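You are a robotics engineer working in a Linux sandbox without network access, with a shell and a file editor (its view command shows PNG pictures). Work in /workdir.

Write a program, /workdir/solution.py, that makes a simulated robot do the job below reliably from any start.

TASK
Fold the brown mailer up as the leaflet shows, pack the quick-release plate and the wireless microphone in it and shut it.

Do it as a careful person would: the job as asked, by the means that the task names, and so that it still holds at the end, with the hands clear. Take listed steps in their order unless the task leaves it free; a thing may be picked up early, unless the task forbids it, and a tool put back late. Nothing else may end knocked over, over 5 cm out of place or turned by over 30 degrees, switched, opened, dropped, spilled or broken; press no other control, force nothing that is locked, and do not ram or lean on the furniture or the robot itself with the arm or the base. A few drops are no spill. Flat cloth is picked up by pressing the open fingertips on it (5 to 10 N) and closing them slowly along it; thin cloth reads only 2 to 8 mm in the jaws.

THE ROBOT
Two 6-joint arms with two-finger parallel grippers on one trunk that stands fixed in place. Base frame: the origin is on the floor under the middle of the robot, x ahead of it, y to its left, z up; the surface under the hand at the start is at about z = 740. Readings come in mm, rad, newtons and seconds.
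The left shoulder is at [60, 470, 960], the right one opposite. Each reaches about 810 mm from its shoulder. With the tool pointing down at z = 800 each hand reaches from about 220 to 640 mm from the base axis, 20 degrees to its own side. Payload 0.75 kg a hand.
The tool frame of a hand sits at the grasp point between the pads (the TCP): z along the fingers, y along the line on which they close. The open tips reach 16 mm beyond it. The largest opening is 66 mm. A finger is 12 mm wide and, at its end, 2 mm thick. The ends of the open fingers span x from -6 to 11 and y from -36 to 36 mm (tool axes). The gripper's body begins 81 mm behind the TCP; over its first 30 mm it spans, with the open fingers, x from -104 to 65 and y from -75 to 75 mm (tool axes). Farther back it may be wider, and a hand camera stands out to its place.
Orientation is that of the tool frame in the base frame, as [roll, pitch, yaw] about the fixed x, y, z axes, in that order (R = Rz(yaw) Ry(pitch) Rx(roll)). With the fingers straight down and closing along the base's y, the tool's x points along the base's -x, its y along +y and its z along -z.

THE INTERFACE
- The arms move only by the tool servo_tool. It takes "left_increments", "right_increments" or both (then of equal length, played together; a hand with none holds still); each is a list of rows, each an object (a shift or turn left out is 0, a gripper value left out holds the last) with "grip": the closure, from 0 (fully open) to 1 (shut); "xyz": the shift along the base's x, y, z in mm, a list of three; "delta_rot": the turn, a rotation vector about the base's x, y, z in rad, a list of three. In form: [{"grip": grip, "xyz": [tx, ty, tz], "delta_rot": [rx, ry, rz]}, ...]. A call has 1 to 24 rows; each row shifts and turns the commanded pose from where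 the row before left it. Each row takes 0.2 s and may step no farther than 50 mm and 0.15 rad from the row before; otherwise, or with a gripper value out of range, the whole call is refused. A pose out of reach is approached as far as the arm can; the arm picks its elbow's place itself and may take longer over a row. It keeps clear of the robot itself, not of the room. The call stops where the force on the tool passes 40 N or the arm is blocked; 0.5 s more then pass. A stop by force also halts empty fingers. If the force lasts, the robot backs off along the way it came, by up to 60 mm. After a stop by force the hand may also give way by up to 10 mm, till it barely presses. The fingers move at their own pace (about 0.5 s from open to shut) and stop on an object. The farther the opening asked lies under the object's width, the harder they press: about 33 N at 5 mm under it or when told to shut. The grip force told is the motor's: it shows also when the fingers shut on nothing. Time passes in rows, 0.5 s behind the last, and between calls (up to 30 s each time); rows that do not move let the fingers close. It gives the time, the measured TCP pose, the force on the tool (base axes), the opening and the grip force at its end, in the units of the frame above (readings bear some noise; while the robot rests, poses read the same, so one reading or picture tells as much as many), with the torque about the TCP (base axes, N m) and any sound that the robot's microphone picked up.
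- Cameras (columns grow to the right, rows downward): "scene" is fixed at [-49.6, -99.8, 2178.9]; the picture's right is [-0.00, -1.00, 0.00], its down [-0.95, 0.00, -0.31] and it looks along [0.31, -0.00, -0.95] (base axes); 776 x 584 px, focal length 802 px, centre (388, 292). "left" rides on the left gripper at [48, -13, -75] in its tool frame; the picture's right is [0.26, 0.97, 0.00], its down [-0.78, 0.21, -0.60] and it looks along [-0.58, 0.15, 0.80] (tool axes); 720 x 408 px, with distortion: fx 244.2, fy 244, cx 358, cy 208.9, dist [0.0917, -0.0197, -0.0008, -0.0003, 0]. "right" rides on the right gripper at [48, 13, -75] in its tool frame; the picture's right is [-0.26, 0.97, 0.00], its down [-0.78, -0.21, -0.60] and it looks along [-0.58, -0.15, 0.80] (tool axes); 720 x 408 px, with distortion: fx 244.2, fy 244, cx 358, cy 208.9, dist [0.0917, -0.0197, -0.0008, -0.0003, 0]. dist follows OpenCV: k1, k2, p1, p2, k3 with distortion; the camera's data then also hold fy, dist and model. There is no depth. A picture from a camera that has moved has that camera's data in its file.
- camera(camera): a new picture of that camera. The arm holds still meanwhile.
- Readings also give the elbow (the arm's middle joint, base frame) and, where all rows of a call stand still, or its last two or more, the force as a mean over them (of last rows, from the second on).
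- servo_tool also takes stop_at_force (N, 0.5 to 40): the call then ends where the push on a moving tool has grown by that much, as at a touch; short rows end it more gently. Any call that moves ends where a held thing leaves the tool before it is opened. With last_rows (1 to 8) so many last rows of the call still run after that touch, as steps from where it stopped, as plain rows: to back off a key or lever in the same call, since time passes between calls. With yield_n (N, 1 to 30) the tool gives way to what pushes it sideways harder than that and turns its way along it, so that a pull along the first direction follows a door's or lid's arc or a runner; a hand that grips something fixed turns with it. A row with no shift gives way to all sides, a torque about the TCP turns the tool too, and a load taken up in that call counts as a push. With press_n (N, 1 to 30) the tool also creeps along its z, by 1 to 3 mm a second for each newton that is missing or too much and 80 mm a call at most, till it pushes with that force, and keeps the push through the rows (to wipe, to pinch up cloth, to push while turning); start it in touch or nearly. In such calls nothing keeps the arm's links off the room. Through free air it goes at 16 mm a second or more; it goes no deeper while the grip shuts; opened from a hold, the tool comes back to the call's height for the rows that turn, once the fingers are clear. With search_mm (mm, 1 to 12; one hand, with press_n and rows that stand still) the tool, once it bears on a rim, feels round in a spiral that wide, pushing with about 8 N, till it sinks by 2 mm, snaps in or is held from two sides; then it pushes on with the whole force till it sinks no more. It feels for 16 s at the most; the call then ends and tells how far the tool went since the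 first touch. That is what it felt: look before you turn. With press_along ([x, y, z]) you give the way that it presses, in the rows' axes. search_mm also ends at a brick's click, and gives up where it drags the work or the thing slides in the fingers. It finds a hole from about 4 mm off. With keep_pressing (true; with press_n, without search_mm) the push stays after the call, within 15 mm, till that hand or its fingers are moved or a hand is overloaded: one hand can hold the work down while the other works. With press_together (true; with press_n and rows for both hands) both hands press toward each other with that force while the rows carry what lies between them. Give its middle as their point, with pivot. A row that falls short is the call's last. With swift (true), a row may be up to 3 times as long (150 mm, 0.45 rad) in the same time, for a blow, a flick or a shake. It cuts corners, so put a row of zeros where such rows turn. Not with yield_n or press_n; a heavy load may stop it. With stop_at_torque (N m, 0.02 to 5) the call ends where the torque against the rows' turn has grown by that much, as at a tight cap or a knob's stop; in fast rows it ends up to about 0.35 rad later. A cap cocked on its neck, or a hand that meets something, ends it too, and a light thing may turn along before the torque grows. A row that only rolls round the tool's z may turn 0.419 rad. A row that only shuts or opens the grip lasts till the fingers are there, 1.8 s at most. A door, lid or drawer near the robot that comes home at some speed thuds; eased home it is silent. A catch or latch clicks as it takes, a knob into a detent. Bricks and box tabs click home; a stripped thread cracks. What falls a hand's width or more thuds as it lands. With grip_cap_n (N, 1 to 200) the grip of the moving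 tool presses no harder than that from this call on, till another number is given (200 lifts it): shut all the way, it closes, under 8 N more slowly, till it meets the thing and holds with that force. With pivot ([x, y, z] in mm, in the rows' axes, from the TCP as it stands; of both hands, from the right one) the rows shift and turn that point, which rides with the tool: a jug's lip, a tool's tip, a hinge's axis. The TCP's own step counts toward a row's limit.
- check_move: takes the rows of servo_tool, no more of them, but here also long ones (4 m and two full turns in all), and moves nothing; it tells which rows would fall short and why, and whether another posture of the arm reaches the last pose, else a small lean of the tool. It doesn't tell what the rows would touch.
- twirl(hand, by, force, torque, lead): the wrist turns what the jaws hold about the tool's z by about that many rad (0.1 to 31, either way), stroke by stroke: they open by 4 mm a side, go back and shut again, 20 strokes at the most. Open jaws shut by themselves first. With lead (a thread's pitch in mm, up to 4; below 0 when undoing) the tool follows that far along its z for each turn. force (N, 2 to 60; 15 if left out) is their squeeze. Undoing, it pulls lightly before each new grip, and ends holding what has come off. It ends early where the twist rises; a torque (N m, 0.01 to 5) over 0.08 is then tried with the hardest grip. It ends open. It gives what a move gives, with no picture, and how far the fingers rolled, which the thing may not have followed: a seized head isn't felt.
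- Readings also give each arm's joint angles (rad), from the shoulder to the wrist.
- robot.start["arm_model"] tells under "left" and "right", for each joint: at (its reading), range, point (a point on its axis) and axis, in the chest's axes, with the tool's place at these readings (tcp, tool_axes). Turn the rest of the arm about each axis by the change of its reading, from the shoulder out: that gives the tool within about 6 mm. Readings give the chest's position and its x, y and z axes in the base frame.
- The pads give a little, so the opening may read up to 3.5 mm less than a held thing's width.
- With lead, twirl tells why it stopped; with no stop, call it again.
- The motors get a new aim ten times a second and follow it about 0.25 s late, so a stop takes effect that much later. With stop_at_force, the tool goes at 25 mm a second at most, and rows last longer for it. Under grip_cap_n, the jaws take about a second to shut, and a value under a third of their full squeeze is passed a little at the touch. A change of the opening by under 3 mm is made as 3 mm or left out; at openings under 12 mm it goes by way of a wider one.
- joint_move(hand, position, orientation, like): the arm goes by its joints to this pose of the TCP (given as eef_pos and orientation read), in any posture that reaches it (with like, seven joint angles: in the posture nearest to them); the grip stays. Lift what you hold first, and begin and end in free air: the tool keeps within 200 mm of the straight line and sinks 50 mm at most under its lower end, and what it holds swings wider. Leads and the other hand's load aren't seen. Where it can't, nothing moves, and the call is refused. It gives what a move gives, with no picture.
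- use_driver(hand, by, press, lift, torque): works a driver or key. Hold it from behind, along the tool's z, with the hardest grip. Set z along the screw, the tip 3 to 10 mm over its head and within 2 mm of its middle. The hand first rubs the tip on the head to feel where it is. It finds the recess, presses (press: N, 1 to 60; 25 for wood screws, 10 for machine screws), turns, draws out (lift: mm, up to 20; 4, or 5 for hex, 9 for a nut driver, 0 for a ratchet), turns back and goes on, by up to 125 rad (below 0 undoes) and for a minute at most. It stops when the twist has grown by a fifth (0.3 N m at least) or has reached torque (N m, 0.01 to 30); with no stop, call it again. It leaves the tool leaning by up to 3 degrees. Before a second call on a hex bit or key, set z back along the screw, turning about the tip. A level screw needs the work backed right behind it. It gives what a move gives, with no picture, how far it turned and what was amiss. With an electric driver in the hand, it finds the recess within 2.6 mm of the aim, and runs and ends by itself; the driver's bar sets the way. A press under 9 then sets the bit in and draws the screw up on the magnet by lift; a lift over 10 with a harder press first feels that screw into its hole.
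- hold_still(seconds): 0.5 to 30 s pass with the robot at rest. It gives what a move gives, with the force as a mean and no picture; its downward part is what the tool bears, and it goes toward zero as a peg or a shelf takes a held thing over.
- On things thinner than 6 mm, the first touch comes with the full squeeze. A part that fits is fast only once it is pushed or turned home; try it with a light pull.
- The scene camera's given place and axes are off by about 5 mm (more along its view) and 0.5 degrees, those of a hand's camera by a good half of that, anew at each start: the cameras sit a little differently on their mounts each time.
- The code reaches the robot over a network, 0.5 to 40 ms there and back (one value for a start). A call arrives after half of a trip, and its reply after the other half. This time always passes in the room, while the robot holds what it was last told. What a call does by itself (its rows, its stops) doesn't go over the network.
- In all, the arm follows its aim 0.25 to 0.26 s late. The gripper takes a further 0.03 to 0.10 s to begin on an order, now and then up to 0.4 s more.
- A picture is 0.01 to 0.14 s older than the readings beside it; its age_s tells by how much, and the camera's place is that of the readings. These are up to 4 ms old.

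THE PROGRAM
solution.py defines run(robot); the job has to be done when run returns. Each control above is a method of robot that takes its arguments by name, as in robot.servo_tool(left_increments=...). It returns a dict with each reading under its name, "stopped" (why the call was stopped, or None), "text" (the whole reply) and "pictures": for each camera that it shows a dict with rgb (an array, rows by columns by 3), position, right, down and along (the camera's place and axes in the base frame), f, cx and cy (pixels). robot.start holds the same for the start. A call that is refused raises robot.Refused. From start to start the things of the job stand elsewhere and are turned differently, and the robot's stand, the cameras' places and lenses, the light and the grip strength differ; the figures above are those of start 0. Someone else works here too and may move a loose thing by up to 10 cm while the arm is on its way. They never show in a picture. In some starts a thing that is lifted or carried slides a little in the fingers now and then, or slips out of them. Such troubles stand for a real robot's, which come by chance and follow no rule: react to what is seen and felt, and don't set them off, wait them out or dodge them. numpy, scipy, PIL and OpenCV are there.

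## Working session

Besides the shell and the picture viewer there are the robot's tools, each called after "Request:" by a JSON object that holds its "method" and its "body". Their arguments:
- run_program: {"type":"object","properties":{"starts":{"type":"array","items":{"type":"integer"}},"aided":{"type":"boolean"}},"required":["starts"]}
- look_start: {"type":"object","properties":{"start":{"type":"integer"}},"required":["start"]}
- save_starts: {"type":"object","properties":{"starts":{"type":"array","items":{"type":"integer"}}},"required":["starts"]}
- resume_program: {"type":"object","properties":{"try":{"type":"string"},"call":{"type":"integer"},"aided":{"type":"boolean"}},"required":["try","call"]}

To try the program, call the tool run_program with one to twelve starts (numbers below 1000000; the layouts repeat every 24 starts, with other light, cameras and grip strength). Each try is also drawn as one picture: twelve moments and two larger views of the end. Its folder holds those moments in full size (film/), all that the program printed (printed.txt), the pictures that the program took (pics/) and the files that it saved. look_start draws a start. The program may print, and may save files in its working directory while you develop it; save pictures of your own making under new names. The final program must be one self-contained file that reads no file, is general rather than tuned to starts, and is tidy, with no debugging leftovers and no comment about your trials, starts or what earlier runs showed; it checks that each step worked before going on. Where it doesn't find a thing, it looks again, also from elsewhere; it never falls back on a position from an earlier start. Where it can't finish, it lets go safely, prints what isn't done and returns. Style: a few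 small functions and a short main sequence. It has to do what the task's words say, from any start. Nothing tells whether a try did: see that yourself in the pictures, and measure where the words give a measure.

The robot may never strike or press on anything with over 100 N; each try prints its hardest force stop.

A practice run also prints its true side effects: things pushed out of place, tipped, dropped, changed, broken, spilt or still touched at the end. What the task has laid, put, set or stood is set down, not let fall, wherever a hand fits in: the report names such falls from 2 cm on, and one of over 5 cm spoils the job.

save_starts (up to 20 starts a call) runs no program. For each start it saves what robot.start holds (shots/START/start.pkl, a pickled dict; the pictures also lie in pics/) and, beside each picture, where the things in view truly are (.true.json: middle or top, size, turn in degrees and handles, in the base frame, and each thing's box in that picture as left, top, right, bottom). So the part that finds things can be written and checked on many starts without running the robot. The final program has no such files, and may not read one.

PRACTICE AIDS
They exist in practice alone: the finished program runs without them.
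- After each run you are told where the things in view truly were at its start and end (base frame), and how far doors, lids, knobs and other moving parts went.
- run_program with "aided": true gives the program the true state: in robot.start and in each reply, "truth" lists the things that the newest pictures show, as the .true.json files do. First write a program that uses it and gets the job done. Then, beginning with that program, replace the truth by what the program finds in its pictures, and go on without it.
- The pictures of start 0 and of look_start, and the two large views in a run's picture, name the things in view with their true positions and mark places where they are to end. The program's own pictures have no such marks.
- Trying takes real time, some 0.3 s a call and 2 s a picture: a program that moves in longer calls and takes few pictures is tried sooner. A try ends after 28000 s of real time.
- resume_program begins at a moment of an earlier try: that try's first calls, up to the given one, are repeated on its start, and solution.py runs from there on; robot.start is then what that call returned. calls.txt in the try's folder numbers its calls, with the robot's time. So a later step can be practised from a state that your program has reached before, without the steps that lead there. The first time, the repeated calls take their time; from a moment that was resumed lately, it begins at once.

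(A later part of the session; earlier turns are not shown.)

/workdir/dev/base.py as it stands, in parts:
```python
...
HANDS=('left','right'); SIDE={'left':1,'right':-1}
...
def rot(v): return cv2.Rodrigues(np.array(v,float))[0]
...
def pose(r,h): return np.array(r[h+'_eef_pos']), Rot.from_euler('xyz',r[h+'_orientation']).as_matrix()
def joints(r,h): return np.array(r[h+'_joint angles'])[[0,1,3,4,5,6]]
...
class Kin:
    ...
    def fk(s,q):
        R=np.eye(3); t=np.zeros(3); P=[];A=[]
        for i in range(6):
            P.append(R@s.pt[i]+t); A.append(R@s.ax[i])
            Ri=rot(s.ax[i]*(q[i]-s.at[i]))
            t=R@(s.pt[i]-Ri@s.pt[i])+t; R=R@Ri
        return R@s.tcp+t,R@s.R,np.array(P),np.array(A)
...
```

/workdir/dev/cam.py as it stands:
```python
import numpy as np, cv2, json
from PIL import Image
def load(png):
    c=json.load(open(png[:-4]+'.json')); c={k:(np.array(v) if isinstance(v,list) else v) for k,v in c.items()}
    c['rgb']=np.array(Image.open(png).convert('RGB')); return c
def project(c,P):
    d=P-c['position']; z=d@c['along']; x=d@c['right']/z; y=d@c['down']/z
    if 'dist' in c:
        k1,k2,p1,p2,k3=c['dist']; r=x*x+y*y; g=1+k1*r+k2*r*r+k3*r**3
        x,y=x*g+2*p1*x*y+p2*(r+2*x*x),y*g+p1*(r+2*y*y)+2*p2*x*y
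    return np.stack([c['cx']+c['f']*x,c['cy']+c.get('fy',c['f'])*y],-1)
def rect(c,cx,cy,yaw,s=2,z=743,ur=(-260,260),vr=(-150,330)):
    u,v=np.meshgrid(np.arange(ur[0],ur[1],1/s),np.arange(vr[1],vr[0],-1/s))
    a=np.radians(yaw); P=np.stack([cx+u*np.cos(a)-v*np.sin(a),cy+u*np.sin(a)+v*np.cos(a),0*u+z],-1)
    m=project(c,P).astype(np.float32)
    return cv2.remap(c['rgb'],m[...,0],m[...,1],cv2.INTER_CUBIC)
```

Request:
{"method": "run_program", "body": {"starts": [13,5], "aided": true}}

```text
start 13: the program ran to its end; ended at 119 s after 109 calls; force stops 0; side effects: none; picture: runs/004_start13/film.png
truly, at the start (base frame, mm): brown mailer middle [287.0, -17.0, 741.0], turned -85.0 degrees; quick-release plate middle [507.0, 217.0, 748.0], turned 1.0 degrees; brown mailer inside top [291.0, -17.0, 743.0], turned -85.0 degrees; wireless microphone middle [451.0, -298.0, 749.0], turned 132.0 degrees; brown mailer left back ear middle [367.0, 113.0, 741.0], turned to 0.0 degrees (shut 90.0, open 0.0); brown mailer left lid wing middle [461.0, 110.0, 741.0], turned to 0.0 degrees (shut 90.0, open 0.0); brown mailer left wall top middle [272.0, 147.0, 741.0], turned to 0.0 degrees (shut 90.0, open 0.0); brown mailer left inner wall middle [269.0, 181.0, 741.0], turned to 0.0 degrees (shut 90.0, open 0.0); brown mailer left outer wall middle [275.0, 112.0, 741.0], turned to 0.0 degrees (shut 90.0, open 0.0); brown mailer back wall middle [380.0, -9.0, 741.0], turned to -0.0 degrees (shut 90.0, open 0.0); brown mailer lid middle [470.0, 0.0, 741.0], turned to -0.0 degrees (shut 90.0, open 0.0); brown mailer left front ear middle [184.0, 97.0, 741.0], turned to -0.0 degrees (shut 90.0, open 0.0); brown mailer tuck flap middle [558.0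, 7.0, 741.0], turned to -0.0 degrees (shut 90.0, open 0.0); brown mailer right inner wall middle [305.0, -215.0, 741.0], turned to 0.0 degrees (shut 90.0, open 0.0); brown mailer right wall top middle [302.0, -181.0, 741.0], turned to 0.0 degrees (shut 90.0, open 0.0); brown mailer right outer wall middle [298.0, -147.0, 741.0], turned to 0.0 degrees (shut 90.0, open 0.0)
truly, at the end (base frame, mm): brown mailer middle [287.0, -17.0, 741.0], turned -85.0 degrees; quick-release plate middle [507.0, 217.0, 748.0], turned 1.0 degrees; brown mailer inside top [291.0, -17.0, 743.0], turned -85.0 degrees; wireless microphone middle [451.0, -298.0, 749.0], turned 132.0 degrees; brown mailer right inner wall middle [305.0, -215.0, 741.0], turned to 0.0 degrees (shut 90.0, open 0.0); brown mailer right wall top middle [302.0, -181.0, 741.0], turned to 0.0 degrees (shut 90.0, open 0.0); brown mailer left inner wall middle [269.0, 181.0, 741.0], turned to 0.0 degrees (shut 90.0, open 0.0); brown mailer right outer wall middle [298.0, -147.0, 741.0], turned to 0.0 degrees (shut 90.0, open 0.0); brown mailer left wall top middle [272.0, 147.0, 741.0], turned to 0.0 degrees (shut 90.0, open 0.0); brown mailer right back ear middle [389.0, -131.0, 741.0], turned to 0.0 degrees (shut 90.0, open 0.0); brown mailer right front ear middle [206.0, -147.0, 741.0], turned to -0.0 degrees (shut 90.0, open 0.0); brown mailer left back ear middle [367.0, 113.0, 741.0], turned to 0.0 degrees (shut 90.0, open 0.0); brown mailer left outer wall middle [275.0, 112.0, 741.0], turned to 0.0 degrees (shut 90.0, open 0.0); brown mailer left lid wing middle [461.0, 110.0, 741.0], turned to 0.0 degrees (shut 90.0, open 0.0); brown mailer right lid wing middle [481.0, -110.0, 741.0], turned to 0.0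 degrees (shut 90.0, open 0.0); brown mailer left front ear middle [184.0, 97.0, 741.0], turned to -0.0 degrees (shut 90.0, open 0.0)
truly, parts that move: brown mailer left back ear turns from 90 (shut) to 0 (open) degrees: 0 at the start, 0 to 0 on the way, 0 at the end; brown mailer left lid wing turns from 90 (shut) to 0 (open) degrees: 0 at the start, 0 to 0 on the way, 0 at the end; brown mailer left wall top turns from 90 (shut) to 0 (open) degrees: 0 at the start, 0 to 0 on the way, 0 at the end; brown mailer left inner wall turns from 90 (shut) to 0 (open) degrees: 0 at the start, 0 to 0 on the way, 0 at the end; brown mailer left outer wall turns from 90 (shut) to 0 (open) degrees: 0 at the start, 0 to 0 on the way, 0 at the end; brown mailer back wall turns from 90 (shut) to 0 (open) degrees: -0 at the start, -0 to -0 on the way, -0 at the end; brown mailer lid turns from 90 (shut) to 0 (open) degrees: -0 at the start, -0 to -0 on the way, -0 at the end; brown mailer left front ear turns from 90 (shut) to 0 (open) degrees: -0 at the start, -0 to -0 on the way, -0 at the end

start 5: the program ran to its end; ended at 117 s after 109 calls; force stops 0; side effects: none; picture: runs/004_start5/film.png
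truly, at the start (base frame, mm): brown mailer middle [357.0, 32.0, 741.0], turned -96.0 degrees; quick-release plate middle [603.0, 224.0, 748.0], turned 65.0 degrees; brown mailer inside top [361.0, 32.0, 743.0], turned -96.0 degrees; wireless microphone middle [421.0, -226.0, 749.0], turned 139.0 degrees; brown mailer right inner wall middle [336.0, -166.0, 741.0], turned to 0.0 degrees (shut 90.0, open 0.0); brown mailer right wall top middle [340.0, -132.0, 741.0], turned to 0.0 degrees (shut 90.0, open 0.0); brown mailer right outer wall middle [343.0, -97.0, 741.0], turned to 0.0 degrees (shut 90.0, open 0.0); brown mailer right back ear middle [435.0, -99.0, 741.0], turned to 0.0 degrees (shut 90.0, open 0.0); brown mailer right front ear middle [253.0, -80.0, 741.0], turned to -0.0 degrees (shut 90.0, open 0.0); brown mailer right lid wing middle [530.0, -97.0, 741.0], turned to 0.0 degrees (shut 90.0, open 0.0); brown mailer back wall middle [450.0, 22.0, 741.0], turned to -0.0 degrees (shut 90.0, open 0.0); brown mailer front wall middle [265.0, 42.0, 741.0], turned to 0.0 degrees (shut 90.0, open 0.0); brown mailer lid middle [540.0, 12.0, 741.0], turned to -0.0 degrees (shut 90.0, open 0.0); folded teal t-shirt middle [329.0, 1059.0, 771.0], turned -89.0 degrees; brown mailer tuck flap middle [628.0, 3.0, 741.0], turned to -0.0 degrees (shut 90.0, open 0.0); folded teal t-shirt middle [320.0, 1062.0, 750.0], turned -91.0 degrees
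truly, at the end (base frame, mm): brown mailer middle [357.0, 32.0, 741.0], turned -96.0 degrees; quick-release plate middle [603.0, 224.0, 748.0], turned 65.0 degrees; brown mailer inside top [361.0, 32.0, 743.0], turned -96.0 degrees; wireless microphone middle [421.0, -226.0, 749.0], turned 139.0 degrees; brown mailer left inner wall middle [378.0, 230.0, 741.0], turned to 0.0 degrees (shut 90.0, open 0.0); brown mailer left wall top middle [374.0, 196.0, 741.0], turned to 0.0 degrees (shut 90.0, open 0.0); brown mailer right inner wall middle [336.0, -166.0, 741.0], turned to 0.0 degrees (shut 90.0, open 0.0); brown mailer left front ear middle [279.0, 163.0, 741.0], turned to -0.0 degrees (shut 90.0, open 0.0); brown mailer left outer wall middle [371.0, 161.0, 741.0], turned to 0.0 degrees (shut 90.0, open 0.0); brown mailer right wall top middle [340.0, -132.0, 741.0], turned to 0.0 degrees (shut 90.0, open 0.0); brown mailer left back ear middle [461.0, 144.0, 741.0], turned to 0.0 degrees (shut 90.0, open 0.0); brown mailer right outer wall middle [343.0, -97.0, 741.0], turned to 0.0 degrees (shut 90.0, open 0.0); brown mailer right back ear middle [435.0, -99.0, 741.0], turned to 0.0 degrees (shut 90.0, open 0.0); brown mailer right front ear middle [253.0, -80.0, 741.0], turned to -0.0 degrees (shut 90.0, open 0.0); brown mailer right lid wing middle [530.0, -97.0, 741.0], turned to 0.0 degrees (shut 90.0, open 0.0); brown mailer left lid wing middle [553.0, 122.0, 741.0], turned to 0.0 degrees (shut 90.0, open 0.0)
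truly, parts that move: brown mailer right inner wall turns from 90 (shut) to 0 (open) degrees: 0 at the start, 0 to 0 on the way, 0 at the end; brown mailer right wall top turns from 90 (shut) to 0 (open) degrees: 0 at the start, 0 to 0 on the way, 0 at the end; brown mailer right outer wall turns from 90 (shut) to 0 (open) degrees: 0 at the start, 0 to 0 on the way, 0 at the end; brown mailer right back ear turns from 90 (shut) to 0 (open) degrees: 0 at the start, 0 to 0 on the way, 0 at the end; brown mailer right front ear turns from 90 (shut) to 0 (open) degrees: -0 at the start, -0 to -0 on the way, -0 at the end; brown mailer right lid wing turns from 90 (shut) to 0 (open) degrees: 0 at the start, 0 to 0 on the way, 0 at the end; brown mailer back wall turns from 90 (shut) to 0 (open) degrees: -0 at the start, -0 to -0 on the way, -0 at the end; brown mailer front wall turns from 90 (shut) to 0 (open) degrees: 0 at the start, 0 to 0 on the way, 0 at the end
```

```bash
cd /workdir; cat > dev/flat.py <<'E'
import numpy as np, cv2
HALF=[(0,301.7),(66,301.7),(73,300),(79,295.5),(82.5,289),(83,283),(83,245),(87.5,244),(87.8,237.5),(141.5,219),(142,186),(138,176),(120,150),(108,137),(98,130),(88,127),(88,124.5),(95,124),(128,120),(151.5,106),(151.5,68),(148.5,65.3),(148.5,63.5),(161,63.5),(161,59),(228,55),(228,45),(231,43),(231,23),(228,21),(228,0)]
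H2=[(u,-v) for u,v in HALF[17:-1]][::-1]+[(10,-124.3),(8.7,-119.3),(5,-115.6),(0,-114.3)]
R_=np.array(HALF+H2,float)
OUT=np.r_[R_,(R_*[-1,1])[::-1][1:-1]]   # clockwise seen from above
def samples(poly,step=6,minlen=8):
    P=[];N=[]
    for a,b in zip(poly,np.roll(poly,-1,0)):
        L=np.linalg.norm(b-a)
        if L<minlen: continue
        d=(b-a)/L; n=max(1,int((L-4)/step))
        for t in (np.arange(n)+.5)/n: P.append(a+d*(2+t*(L-4))); N.append([-d[1],d[0]])
    return np.array(P),np.array(N)
def blankpose(things):
    ref={'':(0,0),'back wall':(0,93.1),'front wall':(0,-92.9),'lid':(0,184.4),'tuck flap':(0,272.2)}
    for s,n in((-1,'left'),(1,'right')):
        for k,(u,v) in {'back ear':(122.4,91.8),'front ear':(122.4,-91.8),'inner wall':(199.2,0),'outer wall':(130,0),'wall top':(164.8,0),'lid wing':(110.7,185.4)}.items(): ref[n+' '+k]=(s*u,v)
    A=[];B=[]
    for t in things:
        k=t['name'].replace('brown mailer','').strip()
        if k in ref and 'mailer' in t['name']: A.append(complex(*ref[k]));B.append(complex(*t['centre'][:2]))
    A=np.array(A);B=np.array(B); r=np.sum((B-B.mean())*np.conj(A-A.mean())); r/=abs(r); c=B.mean()-r*A.mean()
    return c.real,c.imag,np.angle(r)
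E
cat > t1.py <<'E'
import sys; sys.path.insert(0,'dev')
from cam import *; from flat import *; import pickle
D=pickle.load(open('runs/004_start13/cal.pkl','rb'))
x,y,a=blankpose(D['scene']['truth']+D['start']['truth']); print(x,y,np.degrees(a))
W=lambda p: np.c_[x+p[:,0]*np.cos(a)-p[:,1]*np.sin(a),y+p[:,0]*np.sin(a)+p[:,1]*np.cos(a),0*p[:,0]+743]
ims=[]
P,N=samples(OUT,3,1)
for L in [D['log'][i] for i in (0,5,10,30,35,40)]:
    c=L['pic']; im=c['rgb'].copy(); Q=W(P); ok=(Q-c['position'])@c['along']>.5*np.linalg.norm(Q-c['position'],axis=1)
    for p in project(c,Q[ok]): cv2.circle(im,tuple(int(v) for v in p),1,(255,0,0),-1)
    ims.append(im)
Image.fromarray(np.vstack([np.hstack(ims[i:i+2]) for i in (0,2,4)])).save('v/a.png')
E
python3 t1.py
```

```text
286.71869480544683 -17.0704312013008 -84.823377782809
```

View /workdir/v/a.png

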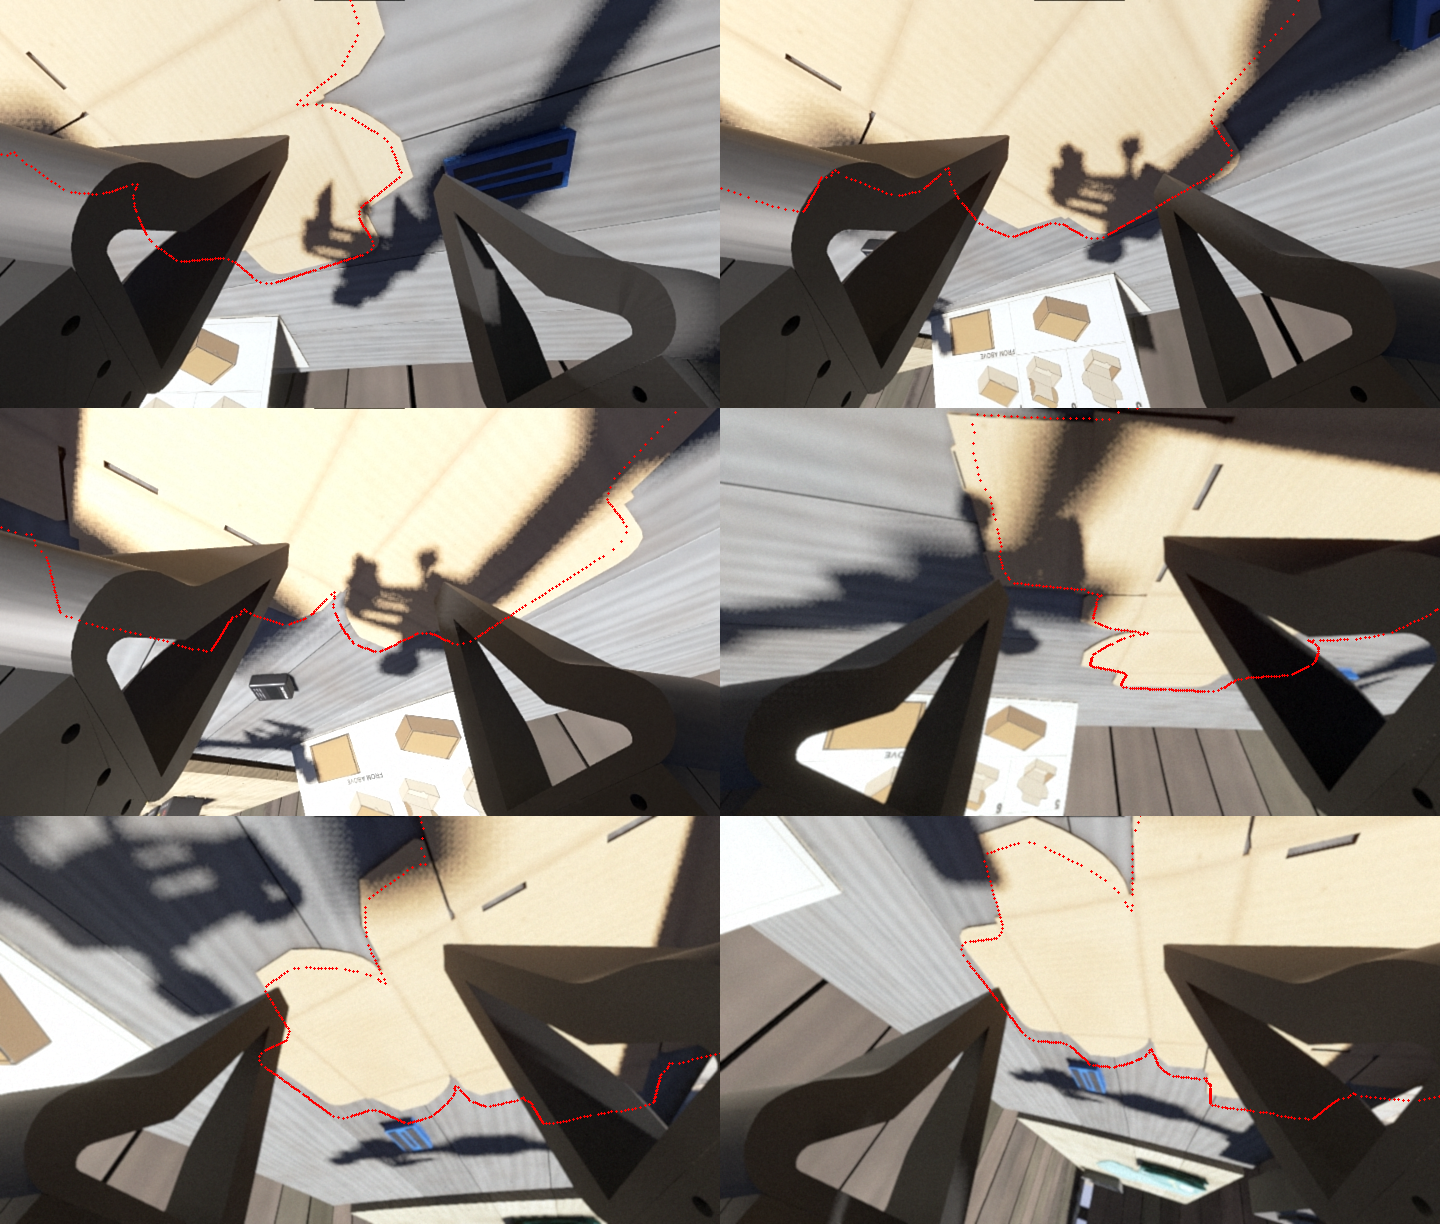

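```bash
cd /workdir; cat > dev/fit.py <<'E'
import numpy as np, cv2
from scipy.ndimage import map_coordinates, gaussian_filter1d
from cam import project
from base import rot
def cardness(rgb):
    L=np.log(cv2.GaussianBlur(rgb.astype(np.float32),(0,0),.7)+12)
    return (L[...,0]+.5*L[...,1]-1.5*L[...,2])/1.2+.25*L[...,1]
def fmask(h):
    m=np.zeros((408,720),np.uint8)
    for p in ([(0,105),(295,125),(300,170),(190,385),(150,408),(0,408)],[(425,165),(460,160),(600,245),(720,262),(720,408),(465,408)]):
        cv2.fillPoly(m,[np.array(p,np.int32)],1)
    m[:4]=1
    return m if h=='left' else np.roll(m[:,::-1],3,1)
def moved(c,x,piv):
    R=rot(x[3:]); d=dict(c); d['position']=R@(c['position']-piv)+piv+x[:3]
    for k in('right','down','along'): d[k]=R@c[k]
    return d
def profiles(c,A,mask,P,N,rng):
    d=P-c['position']; ok=d@c['along']>.45*np.linalg.norm(d,axis=1)
    T=np.cross(N,[0,0,1.]); p=project(c,P); t=project(c,P+T)-p; n=np.c_[-t[:,1],t[:,0]]; n/=np.linalg.norm(n,axis=1)[:,None]
    n*=np.sign(((project(c,P+N)-p)*n).sum(1))[:,None]
    H,W=A.shape; ok&=(p[:,0]>0)&(p[:,0]<W)&(p[:,1]>0)&(p[:,1]<H)
    i=np.where(ok)[0]; s=np.arange(-rng-4,rng+4.1,.5)
    q=p[i,None]+n[i,None]*s[:,None]
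    v=map_coordinates(A,[q[...,1],q[...,0]],order=1,mode='nearest')
    bad=map_coordinates(mask,[q[...,1],q[...,0]],order=0,cval=1)>0
    g=-gaussian_filter1d(v,2.,axis=1,order=1)*8
    g=np.clip(g,0,None); g[cv2.dilate(bad.astype(np.uint8),np.ones((1,7),np.uint8))>0]=0
    return i,p[i],n[i],s,g
def fitpose(c,h,P,N,piv,prior=(8,.06),x0=None):
    A=cardness(c['rgb']); mask=fmask(h) if h!='scene' else np.zeros(A.shape,np.uint8)
    x=np.zeros(6) if x0 is None else x0.copy(); sp=np.r_[[prior[0]]*3,[prior[1]]*3]
    def jac(cc,Pi,p,n): return np.stack([((project(moved(cc,np.eye(6)[k]*sp[k]*.01,piv),Pi)-p)*n).sum(1)*100 for k in range(6)],1)
    i,p,n,s,g=profiles(moved(c,x,piv),A,mask,P,N,45); J=jac(moved(c,x,piv),P[i],p,n)
    G=np.minimum(cv2.dilate(g,np.ones((1,9),np.uint8)),.35); rs=np.random.default_rng(0); best=np.zeros(6); 
    pop=rs.normal(size=(3000,6))*.6
    for it in range(7):
        k=np.clip(((pop@J.T-s[0])*2).round().astype(int),0,len(s)-1)
        sc=G[np.arange(len(i)),k].sum(1)-.15*(pop**2).sum(1); top=pop[np.argsort(-sc)[:60]]
        pop=np.r_[top,top[rs.integers(0,60,1500)]+.5*(top[rs.integers(0,60,1500)]-top[rs.integers(0,60,1500)])+rs.normal(size=(1500,6))*.02]
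    x=x+top[0]*sp
    for sig in (6,4,3,2,1.5,1.2,1,1):
        cc=moved(c,x,piv); i,p,n,s,g=profiles(cc,A,mask,P,N,3*sig); J=jac(cc,P[i],p,n)
        pk=(g>=np.roll(g,1,1))&(g>np.roll(g,-1,1))
        k=np.argmax(pk*np.minimum(g,.4)*np.exp(-s**2/(2*(1.5*sig)**2)),1); a=np.arange(len(k)); k=np.clip(k,1,len(s)-2)
        y0,y1,y2=g[a,k-1],g[a,k],g[a,k+1]; r=s[k]+.25*np.clip((y0-y2)/(y0-2*y1+y2-1e-9),-1,1)
        w=np.clip((y1-.05)/.15,0,1)/(1+(r/sig)**2)**2
        Hs=J.T@(J*w[:,None])+np.eye(6); x=x+np.linalg.solve(Hs,J.T@(w*r)-x/sp)*sp
    return x,dict(n=(w>.3).sum(),tot=len(i),rms=np.sqrt((w*r*r).sum()/w.sum()),cov=np.linalg.inv(Hs)*np.outer(sp,sp),i=i,w=w,r=r,obs=p+n*r[:,None],nrm=n)
E
cat > t1.py <<'E'
import sys; sys.path.insert(0,'dev')
from cam import *; from flat import *; from fit import *; from base import *
np.set_printoptions(suppress=True,linewidth=200)
for run in sys.argv[1:]:
    D=pickle.load(open(run+'/cal.pkl','rb'))
    x,y,a=blankpose(D['scene']['truth']+D['start']['truth']); Rb=rot([0,0,a])
    P,N=samples(OUT,5); P=np.c_[P,0*P[:,0]]@Rb.T+[x,y,742.8]; N=np.c_[N,0*N[:,0]]@Rb.T
    for L in D['log']:
        h=L['h']; p,R=pose(L['r'],h); e,I=fitpose(L['pic'],h,P,N,p); L['e']=e; L['I']=I
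        print(h[0],joints(L['r'],h).round(1),e[:3].round(1),np.degrees(e[3:]).round(1),np.degrees(R.T@e[3:]).round(1),I['n'],I['tot'],round(I['rms'],2),np.sqrt(np.diag(I['cov']))[:3].round(1))
    D['P'],D['N']=P,N
    pickle.dump(D,open(run+'/fit.pkl','wb'))
E
python3 t1.py runs/004_start13; python3 t1.py runs/004_start5 >/dev/null
```

```text
l [0.8 0.6 1.3 0.  1.2 0.1] [-4.  -5.8  6. ] [-3.   0.8  2.1] [ 2.9 -1.1 -2.1] 56 122 0.35 [1.5 0.9 1.8]
l [0.9 0.8 1.1 0.  1.1 1.2] [-3.4 -6.   4.8] [-2.6  0.4  1.8] [ 2.3  1.1 -1.9] 52 97 0.31 [0.5 0.5 0.3]
l [ 1.2  0.3  1.9 -0.4  0.4  2.1] [-1.8 -0.8  2.1] [-2.7  1.   2. ] [ 1.5  1.1 -3. ] 71 175 0.38 [0.5 0.6 0.5]
l [1.  0.6 1.7 0.6 0.5 0.5] [5.7 6.7 9.1] [-2.5  0.6  1.7] [ 2.4 -0.4 -1.8] 66 119 0.3 [1.  3.5 1.4]
l [ 0.9  0.5  1.7 -0.   0.9  0.2] [-5.9 -9.2  4.8] [-2.5  0.4  2.9] [ 2.2 -1.2 -3. ] 84 144 0.27 [0.3 0.4 1.2]
l [ 0.9  0.8  1.1 -0.1  1.1 -0.1] [-7.5 -3.4  4.5] [-2.9  0.6  1.7] [ 1.8 -1.9 -2.3] 50 108 0.17 [0.9 2.2 1.4]
l [ 1.1  1.   0.6  0.   1.5 -1.3] [-7.7  2.1  4.8] [-2.9  1.2  1.6] [-1.2 -2.9 -1.6] 57 125 0.34 [0.8 0.6 0.3]
l [ 1.2  0.4  2.1 -0.7  0.5  0.2] [-10.   -3.7  -0.8] [-1.9  1.6  2.8] [ 1.3 -0.5 -3.5] 98 217 0.41 [0.5 0.3 0.6]
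l [ 0.9  0.4  1.9  0.2  0.6 -2. ] [-0.9 -1.   5.5] [-2.2  0.1  3.1] [-2.2 -0.4 -3.1] 45 163 0.5 [0.3 0.2 0.4]
l [ 1.2  0.1  2.3 -1.4  0.2  0.2] [-7.5  3.4  1.2] [-1.   2.7  2.2] [ 1.1 -0.6 -3.4] 79 148 0.39 [0.7 0.3 1.8]
l [ 1.   0.8  1.  -0.1  1.2 -0.1] [-7.6 -3.   2.9] [-2.8  1.   1.2] [ 1.9 -2.  -1.7] 58 128 0.33 [0.6 1.7 0.6]
l [ 1.2  0.4  1.9 -0.4  0.6  0.2] [-8.1 -6.3  1.8] [-2.2  1.1  2.6] [ 1.3 -0.9 -3.2] 79 209 0.36 [0.8 0.5 1.1]
l [ 1.   0.8  1.2 -0.   1.1  0.5] [-5.8 -6.3  3.4] [-2.6  0.7  1.7] [ 2.6 -0.6 -1.8] 57 136 0.2 [0.4 1.5 0.9]
l [ 1.   0.4  2.2 -1.8  0.3  0.6] [-10.1   4.5  -0.2] [-1.3  2.   2.9] [ 1.2  0.1 -3.6] 133 210 0.39 [0.2 0.3 0.3]
l [ 0.9  0.7  1.4 -0.1  0.8 -1. ] [-6.2  2.4  4.1] [-3.1  0.2  1.4] [-1.1 -2.3 -2.1] 82 145 0.36 [0.6 0.6 0.7]
l [ 0.8  0.5  1.6  0.   1.  -0.7] [-4.  -5.5  8.3] [-2.1  0.3  2. ] [ 0.5 -2.1 -2. ] 84 207 0.36 [0.3 0.3 0.9]
l [ 1.2  0.5  1.9 -0.1  0.7 -0.8] [-6.7 -3.   4.2] [-2.2  1.1  2.8] [ 0.  -2.1 -3.1] 57 149 0.33 [0.3 0.2 0.3]
l [ 0.9  0.7  1.4  0.2  0.9 -1.5] [2.8 1.9 5.5] [-2.6  0.8  1.6] [-1.5 -2.4 -1.4] 40 129 0.39 [5.7 1.4 1.2]
l [ 1.   0.7  1.3  0.1  1.2 -1.8] [-6.   5.1  4.8] [-3.5  0.6  2. ] [-3.2 -1.8 -1.9] 59 136 0.44 [1.5 1.7 0.7]
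l [ 0.9  0.7  1.4  0.1  0.7 -1.4] [-1.6  4.7  3.8] [-3.2  0.9  1. ] [-1.5 -2.4 -1.9] 66 117 0.38 [1.1 0.9 1.3]
l [ 0.9  0.4  2.1 -0.1  0.5 -1.3] [-3.8 -2.   6.7] [-2.1  0.4  2.9] [-1.2 -1.1 -3.3] 74 203 0.4 [0.2 0.1 0.3]
l [ 1.   1.   0.8 -0.2  1.2 -0. ] [-8.8  4.  -1.2] [-4.   0.2 -0.5] [ 2.  -3.4 -0.6] 42 102 0.34 [0.8 2.8 0.9]
l [ 1.   0.8  1.2  0.3  1.1 -1.6] [-7.3  3.   9.5] [-2.3 -0.2  3.7] [-2.9 -1.  -3.1] 41 117 0.44 [2.6 1.3 1.7]
l [ 0.9  0.4  2.   0.   0.7 -1.3] [-4.6 -5.   6.5] [-2.4  0.3  2.7] [-1.1 -2.  -2.7] 99 231 0.4 [0.2 0.1 0.4]
l [1.  0.4 1.8 0.3 0.8 0.3] [-3.  -3.8  6.7] [-2.5  0.5  2.5] [ 2.1 -1.6 -2.4] 81 189 0.29 [0.5 1.5 0.7]
l [0.8 0.7 1.3 0.3 1.  0.4] [-2.2 -3.5  5.5] [-3.1 -0.3  2.1] [ 3.  -1.4 -1.8] 50 113 0.4 [0.4 1.  0.8]
r [ 0.7  0.6  1.9  0.9  0.6 -0.5] [ 4.4 -0.6  1. ] [ 0.7 -2.  -0.7] [ 0.2 -2.1 -0.6] 75 139 0.3 [0.2 0.2 0.7]
r [1.  0.4 1.9 0.1 0.7 0.1] [ 2.3  6.6 -1.1] [ 2.9 -0.5  0.3] [-1.6 -2.4 -0.3] 67 196 0.31 [1.3 1.5 1.3]
r [ 0.9  0.6  1.3  0.3  1.  -1.3] [-1.6  7.   2.5] [ 2.  -0.8  0.4] [ 1.4 -1.4 -0.8] 81 135 0.33 [1.5 0.8 0.3]
r [0.8 0.4 1.7 0.  1.  0.3] [-0.1  7.6  1.4] [ 2.5 -0.3  0.4] [-2.  -1.5 -0.5] 81 140 0.31 [0.5 0.6 1. ]
r [ 1.1  0.2  2.3 -0.5  0.6  1. ] [-1.4  7.  -0.1] [2.2 0.2 1. ] [-2.3 -0.7 -0.3] 85 158 0.36 [0.3 0.6 1. ]
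r [ 0.9  1.   0.9 -0.   1.2 -0.3] [-0.6  3.3 -1.4] [ 2.9 -0.8  1.1] [-0.4 -3.1 -1. ] 39 104 0.38 [0.8 1.5 0.6]
r [ 0.6  0.5  1.7  0.   0.7 -1.3] [0.5 8.6 7.5] [ 0.6 -0.6  0.5] [ 0.7 -0.4 -0.5] 94 211 0.42 [0.4 0.6 0.8]
r [ 0.8  0.3  2.1  0.4  0.6 -0.8] [3.  6.3 1.1] [ 1.6 -1.3  0.2] [ 0.7 -1.9 -0.5] 76 219 0.31 [0.4 0.4 0.4]
r [ 0.8  0.6  1.5  0.1  0.6 -1. ] [-0.  6.  3.] [ 1.7 -1.2  0.5] [ 1.2 -1.7 -0.5] 63 129 0.3 [0.3 0.4 0.6]
r [ 0.7  0.5  1.6 -0.   1.  -0.6] [ 0.5 10.1  1.4] [ 1.8 -0.9  0.8] [ 0.4 -2.  -0.7] 69 163 0.36 [0.6 0.4 1.4]
r [ 1.   0.7  1.3  0.   1.2 -0.7] [0.3 5.3 1.4] [2.3 0.5 1.3] [-0.3 -2.3 -1.4] 60 135 0.26 [1.5 1.5 0.6]
r [ 0.8  0.7  1.2  0.   1.2 -1.5] [-2.9  7.5  1.7] [ 1.7 -0.3  0.8] [ 1.2 -1.2 -0.8] 89 168 0.36 [0.5 0.6 0.6]
r [ 0.8  1.   0.8  0.2  1.2 -0.7] [1.2 1.9 1.5] [ 2.6 -0.9  1.1] [ 0.2 -2.5 -1.5] 29 104 0.26 [3.1 6.  3.2]
r [ 0.8  0.1  2.1  0.1  0.8 -0.4] [ 2.  10.2  1.7] [ 1.9 -0.6  0.6] [-0.2 -2.  -0.6] 123 258 0.36 [0.3 0.2 0.6]
r [ 0.8  0.4  1.7 -0.1  0.6 -0.8] [-1.5  6.   2.2] [ 1.8 -0.8  0.7] [ 0.8 -1.9 -0.3] 75 155 0.31 [0.6 0.7 1. ]
r [ 1.   1.1  0.5  0.   1.5 -1. ] [-0.4  6.7  3.9] [2.5 0.4 1.8] [ 0.6 -2.5 -1.9] 55 111 0.22 [1.  1.  1.7]
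r [ 1.   0.5  1.5  0.1  1.1 -0.3] [-1.7 10.2  1.9] [ 2.  -0.1  0.6] [-0.6 -1.9 -0.7] 74 185 0.43 [0.5 0.8 0.3]
r [0.9 0.2 2.1 0.1 0.3 0.8] [1.5 4.7 2.9] [ 1.5 -1.5 -0. ] [-1.6 -1.3 -0.1] 58 129 0.46 [0.9 0.7 0.9]
r [ 1.   0.3  2.  -0.5  0.6  0. ] [-2.6  9.   1.3] [1.7 0.4 0.7] [-0.9 -1.7  0.1] 79 163 0.35 [0.7 0.4 1.1]
r [ 1.2  0.6  1.5 -0.3  0.9  1.1] [-2.6  3.7  0.3] [ 2.2 -0.1  1.5] [-2.5 -0.6 -0.8] 76 139 0.27 [0.4 1.5 0.3]
r [ 1.   0.4  2.   0.   0.8 -0. ] [0.1 8.8 0.1] [ 2.4 -0.4  0.3] [-1.  -2.2 -0.3] 91 226 0.33 [0.2 0.2 0.3]
r [ 0.7  0.4  1.9  0.   0.8 -1.1] [-1.1  9.2 -0.9] [ 2.  -0.6  0.3] [ 0.9 -1.9 -0.3] 98 257 0.33 [0.2 0.1 0.3]
r [ 1.   0.7  1.4  0.1  0.8 -1.5] [-2.6  5.8  3.3] [ 1.4 -0.4  0.7] [ 1.3 -0.8 -0.7] 67 119 0.41 [1.3 0.9 1.1]
r [ 1.   0.3  2.  -0.1  0.8  0.1] [-1.3  8.5  0.5] [ 2.4 -0.3  0.7] [-1.3 -2.  -0.5] 84 210 0.32 [0.4 0.7 0.6]
r [1.  0.4 2.  0.1 0.6 1.4] [-0.7  2.6  0.6] [ 2.2 -1.3  0.3] [-2.6 -0.1 -0.3] 57 141 0.42 [0.4 0.4 0.4]
r [ 1.2  0.7  1.3 -0.   1.   0.8] [-1.6  4.2  0.1] [ 2.8 -0.1  0.9] [-2.6 -1.  -0.8] 62 156 0.28 [0.5 1.2 0.3]
```

```bash
cd /workdir; cat > t2.py <<'E'
import sys; sys.path.insert(0,'dev')
from base import *
np.set_printoptions(suppress=True,linewidth=200)
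def grav(K,q):
    p,R,P,A=K.fk(q)
    ms=[(.8,(P[1]+P[2])/2,1),(.35,(P[2]+P[3])/2,2),(.4,(P[3]+P[4])/2,3),(.1,(P[4]+P[5])/2,4),(.85,P[4]+R[:,2]*110-R[:,0]*15,5)]
    t=np.zeros(6)
    for m,c,j in ms:
        for i in range(j+1): t[i]+=A[i]@np.cross(c-P[i],[0,0,-9.81*m])/1000
    return t
def cols(K,L,h,which):
    q=joints(L['r'],h); p,R,P,A=K.fk(q); J=np.r_[np.cross(A,p-P).T,A.T]; t=grav(K,q); C=[];S=[]
    if 'off' in which: C+=list(J.T); S+=[.04]*6
    if 'cam' in which:
        for k in range(3): C.append(np.r_[R[:,k],0,0,0]); S.append(3)
        cp=R@[48,-13*SIDE[h],-75]
        for k in range(3): C.append(np.r_[np.cross(R[:,k],-cp),R[:,k]]); S.append(.005)
    if 'grav' in which:
        for k in (1,2,3,4): C.append(J[:,k]*t[k]); S.append(.02)
    if 'dir' in which:
        for k in range(6): C.append(J[:,k]*np.sign(q[k]-L['q0'][k])); S.append(.01)
    if 'gsign' in which:
        for k in (3,5): C.append(J[:,k]*np.tanh(t[k]/.03)); S.append(.01)
    if 'base' in which:
        for k in range(3): C.append(np.r_[np.eye(3)[k],0,0,0]); S.append(5)
        for k in range(2): C.append(np.r_[np.cross(np.eye(3)[k],p-P[1]),np.eye(3)[k]]); S.append(.01)
    if 'gain' in which:
        for k in range(6): C.append(J[:,k]*(q[k]-[.9,.5,1.5,0,.9,0][k])); S.append(.02)
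    return np.array(C).T,np.array(S)
for run in sys.argv[1:]:
  D=pickle.load(open(run+'/fit.pkl','rb'))
  for h in HANDS:
    K=Kin(D['start']['arm_model'][h]); Ls=[L for L in D['log'] if L['h']==h]
    print(run,h,'fk-vs-read',np.abs([K.fk(joints(L['r'],h))[0]-pose(L['r'],h)[0] for L in Ls]).max())
    for which in (['off','cam'],['off','cam','grav'],['off','cam','grav','dir'],['off','cam','grav','dir','gsign'],['off','cam','grav','base'],['off','cam','grav','dir','gsign','base'],['off','cam','grav','dir','gsign','base','gain']):
        A=[];b=[];Cs=[]
        for L in Ls:
            C,S=cols(K,L,h,which); W=np.linalg.cholesky(np.linalg.inv(L['I']['cov']+np.diag([.2**2]*3+[.001**2]*3))).T
            A.append(W@C*S); b.append(W@L['e']); Cs.append(C*S)
        w=np.ones(len(A))
        for it in range(8):
            AA=np.vstack([a*k for a,k in zip(A,w)]); bb=np.concatenate([a*k for a,k in zip(b,w)])
            x=np.linalg.solve(AA.T@AA+np.eye(len(S)),AA.T@bb); chi=np.array([np.sqrt(np.mean((a@x-c)**2)) for a,c in zip(A,b)]); w=1/np.sqrt(1+(chi/2)**2)
        res=np.array([c@x-L['e'] for c,L in zip(Cs,Ls)])
        print(' ',which[2:],'chi',np.median(chi).round(2),np.median(np.abs(res[:,:3]),0).round(1),np.degrees(np.median(np.abs(res[:,3:]),0)).round(2))
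        if len(which) in(6,): print('    ',np.where(S<1,np.degrees(x*S),x*S).round(2))
E
python3 t2.py runs/004_start13 runs/004_start5
```

```text
runs/004_start13 left fk-vs-read 0.789092087915833
  [] chi 3.46 [1.  3.9 1.1] [0.5  0.23 0.35]
  ['grav'] chi 3.04 [1.1 2.7 0.9] [0.5  0.24 0.35]
  ['grav', 'dir'] chi 2.96 [1. 2. 1.] [0.49 0.26 0.25]
  ['grav', 'dir', 'gsign'] chi 2.8 [1.1 2.1 1.1] [0.48 0.25 0.3 ]
  ['grav', 'base'] chi 1.89 [1.1 1.3 0.8] [0.21 0.21 0.36]
  ['grav', 'dir', 'gsign', 'base'] chi 1.91 [0.9 1.4 0.8] [0.23 0.26 0.26]
     [-1.15  1.3  -1.57  2.75 -1.43 -0.18  0.69 -3.35 -5.49 -0.05 -0.14  0.03 -0.05  0.24 -0.31 -0.01 -0.04 -0.02 -0.05 -0.11 -0.02 -0.11  0.07 -0.02 -9.65 -0.51  0.99 -0.02 -0.39]
  ['grav', 'dir', 'gsign', 'base', 'gain'] chi 1.56 [0.8 1.2 0.9] [0.21 0.17 0.23]
runs/004_start13 right fk-vs-read 0.8573943028017084
  [] chi 2.25 [0.8 1.3 0.8] [0.28 0.21 0.14]
  ['grav'] chi 1.89 [0.7 1.1 0.8] [0.22 0.18 0.11]
  ['grav', 'dir'] chi 1.68 [0.5 0.9 0.8] [0.19 0.18 0.12]
  ['grav', 'dir', 'gsign'] chi 1.67 [0.5 1.  0.8] [0.19 0.18 0.13]
  ['grav', 'base'] chi 1.76 [0.7 1.3 0.8] [0.21 0.13 0.11]
  ['grav', 'dir', 'gsign', 'base'] chi 1.53 [0.5 1.  0.9] [0.22 0.09 0.12]
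     [-0.36  1.25 -1.21  1.07 -1.67 -1.49 -2.2  -2.14  0.2  -0.39 -0.18 -0.01 -0.07  0.14  0.68 -0.01 -0.05 -0.05 -0.1  -0.07 -0.02 -0.06 -0.04  0.06 -8.7  -0.63  0.92  0.12 -0.23]
  ['grav', 'dir', 'gsign', 'base', 'gain'] chi 1.33 [0.5 0.8 0.8] [0.21 0.13 0.1 ]
runs/004_start5 left fk-vs-read 0.9654322896740268
  [] chi 2.27 [1.2 2.3 1.1] [0.42 0.17 0.29]
  ['grav'] chi 2.43 [1.1 2.2 0.9] [0.4  0.2  0.35]
  ['grav', 'dir'] chi 2.18 [1.1 2.2 0.9] [0.44 0.2  0.3 ]
  ['grav', 'dir', 'gsign'] chi 2.17 [1.1 2.1 0.9] [0.44 0.2  0.29]
  ['grav', 'base'] chi 1.6 [0.8 1.8 1.1] [0.32 0.2  0.29]
  ['grav', 'dir', 'gsign', 'base'] chi 1.48 [0.8 1.7 0.9] [0.31 0.25 0.21]
     [ 0.63 -1.04  0.2  -2.47 -0.78  0.68 -1.14  2.95  0.23 -0.33  0.24 -0.03  0.05  0.03  0.54  0.08 -0.   -0.06 -0.08 -0.01 -0.04 -0.09 -0.03 -0.12 -4.45 -6.44 -1.37  0.32  0.11]
  ['grav', 'dir', 'gsign', 'base', 'gain'] chi 1.48 [0.8 1.8 1. ] [0.28 0.25 0.19]
runs/004_start5 right fk-vs-read 0.9895449250381603
  [] chi 1.81 [0.8 1.  0.8] [0.24 0.08 0.17]
  ['grav'] chi 1.71 [0.8 1.  0.8] [0.24 0.1  0.17]
  ['grav', 'dir'] chi 1.45 [0.7 0.8 0.9] [0.25 0.11 0.16]
  ['grav', 'dir', 'gsign'] chi 1.45 [0.8 0.8 0.9] [0.25 0.11 0.17]
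  ['grav', 'base'] chi 1.56 [0.6 0.9 0.7] [0.25 0.1  0.18]
  ['grav', 'dir', 'gsign', 'base'] chi 1.34 [0.6 0.7 0.8] [0.26 0.12 0.18]
     [-0.58  0.79 -1.21  1.96  0.34  0.39 -0.43  1.28 -0.4  -0.29  0.4  -0.   -0.04  0.23 -0.13  0.55 -0.05 -0.02 -0.02 -0.04 -0.01 -0.11  0.08  0.03 -1.49 -0.07  2.07  0.26 -0.24]
  ['grav', 'dir', 'gsign', 'base', 'gain'] chi 1.42 [0.7 0.7 0.9] [0.23 0.14 0.21]
```

```bash
cd /workdir; cat > t3.py <<'E'
import sys; sys.path.insert(0,'dev')
from cam import *; from flat import *; from fit import *; from base import *
acc=[]
for run in ('runs/004_start13','runs/004_start5'):
    D=pickle.load(open(run+'/fit.pkl','rb'))
    x,y,a=blankpose(D['scene']['truth']+D['start']['truth'])
    for L in D['log']:
        if np.sqrt(np.diag(L['I']['cov']))[:3].max()>.9: continue
        h=L['h']; c=moved(L['pic'],L['e'],pose(L['r'],h)[0])
        s=3;u,v=np.meshgrid(np.arange(-245,245,1/s),np.arange(315,-135,-1/s))
        P=np.stack([x+u*np.cos(a)-v*np.sin(a),y+u*np.sin(a)+v*np.cos(a),0*u+742.8],-1)
        m=project(c,P).astype(np.float32); d=P-c['position']; dist=np.linalg.norm(d,axis=-1)
        ok=(cv2.remap(1-fmask(h),m[...,0],m[...,1],cv2.INTER_NEAREST)>0)&(d@c['along']>.5*dist)
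        w=ok*(-d[...,2]/dist**2*200)**4
        im=cv2.remap(c['rgb'],m[...,0],m[...,1],cv2.INTER_CUBIC).astype(np.float32)
        w=w*(cv2.GaussianBlur(im[...,1],(0,0),8)/200)**3
        if not acc: acc=[0,0]
        acc[0]=acc[0]+im*w[...,None]; acc[1]=acc[1]+w
im=(acc[0][:,1:]+acc[0][:,:0:-1])/(acc[1][:,1:]+acc[1][:,:0:-1]+1e-9)[...,None]
im=np.ascontiguousarray(im.astype(np.uint8))
for p in OUT: cv2.circle(im,(int(round((p[0]+245)*3-1)),int(round((315-p[1])*3))),2,(255,0,0),-1)
Image.fromarray(im[:,700:]).save('v/a.png')
E
python3 t3.py
```

```text
(no output)
```

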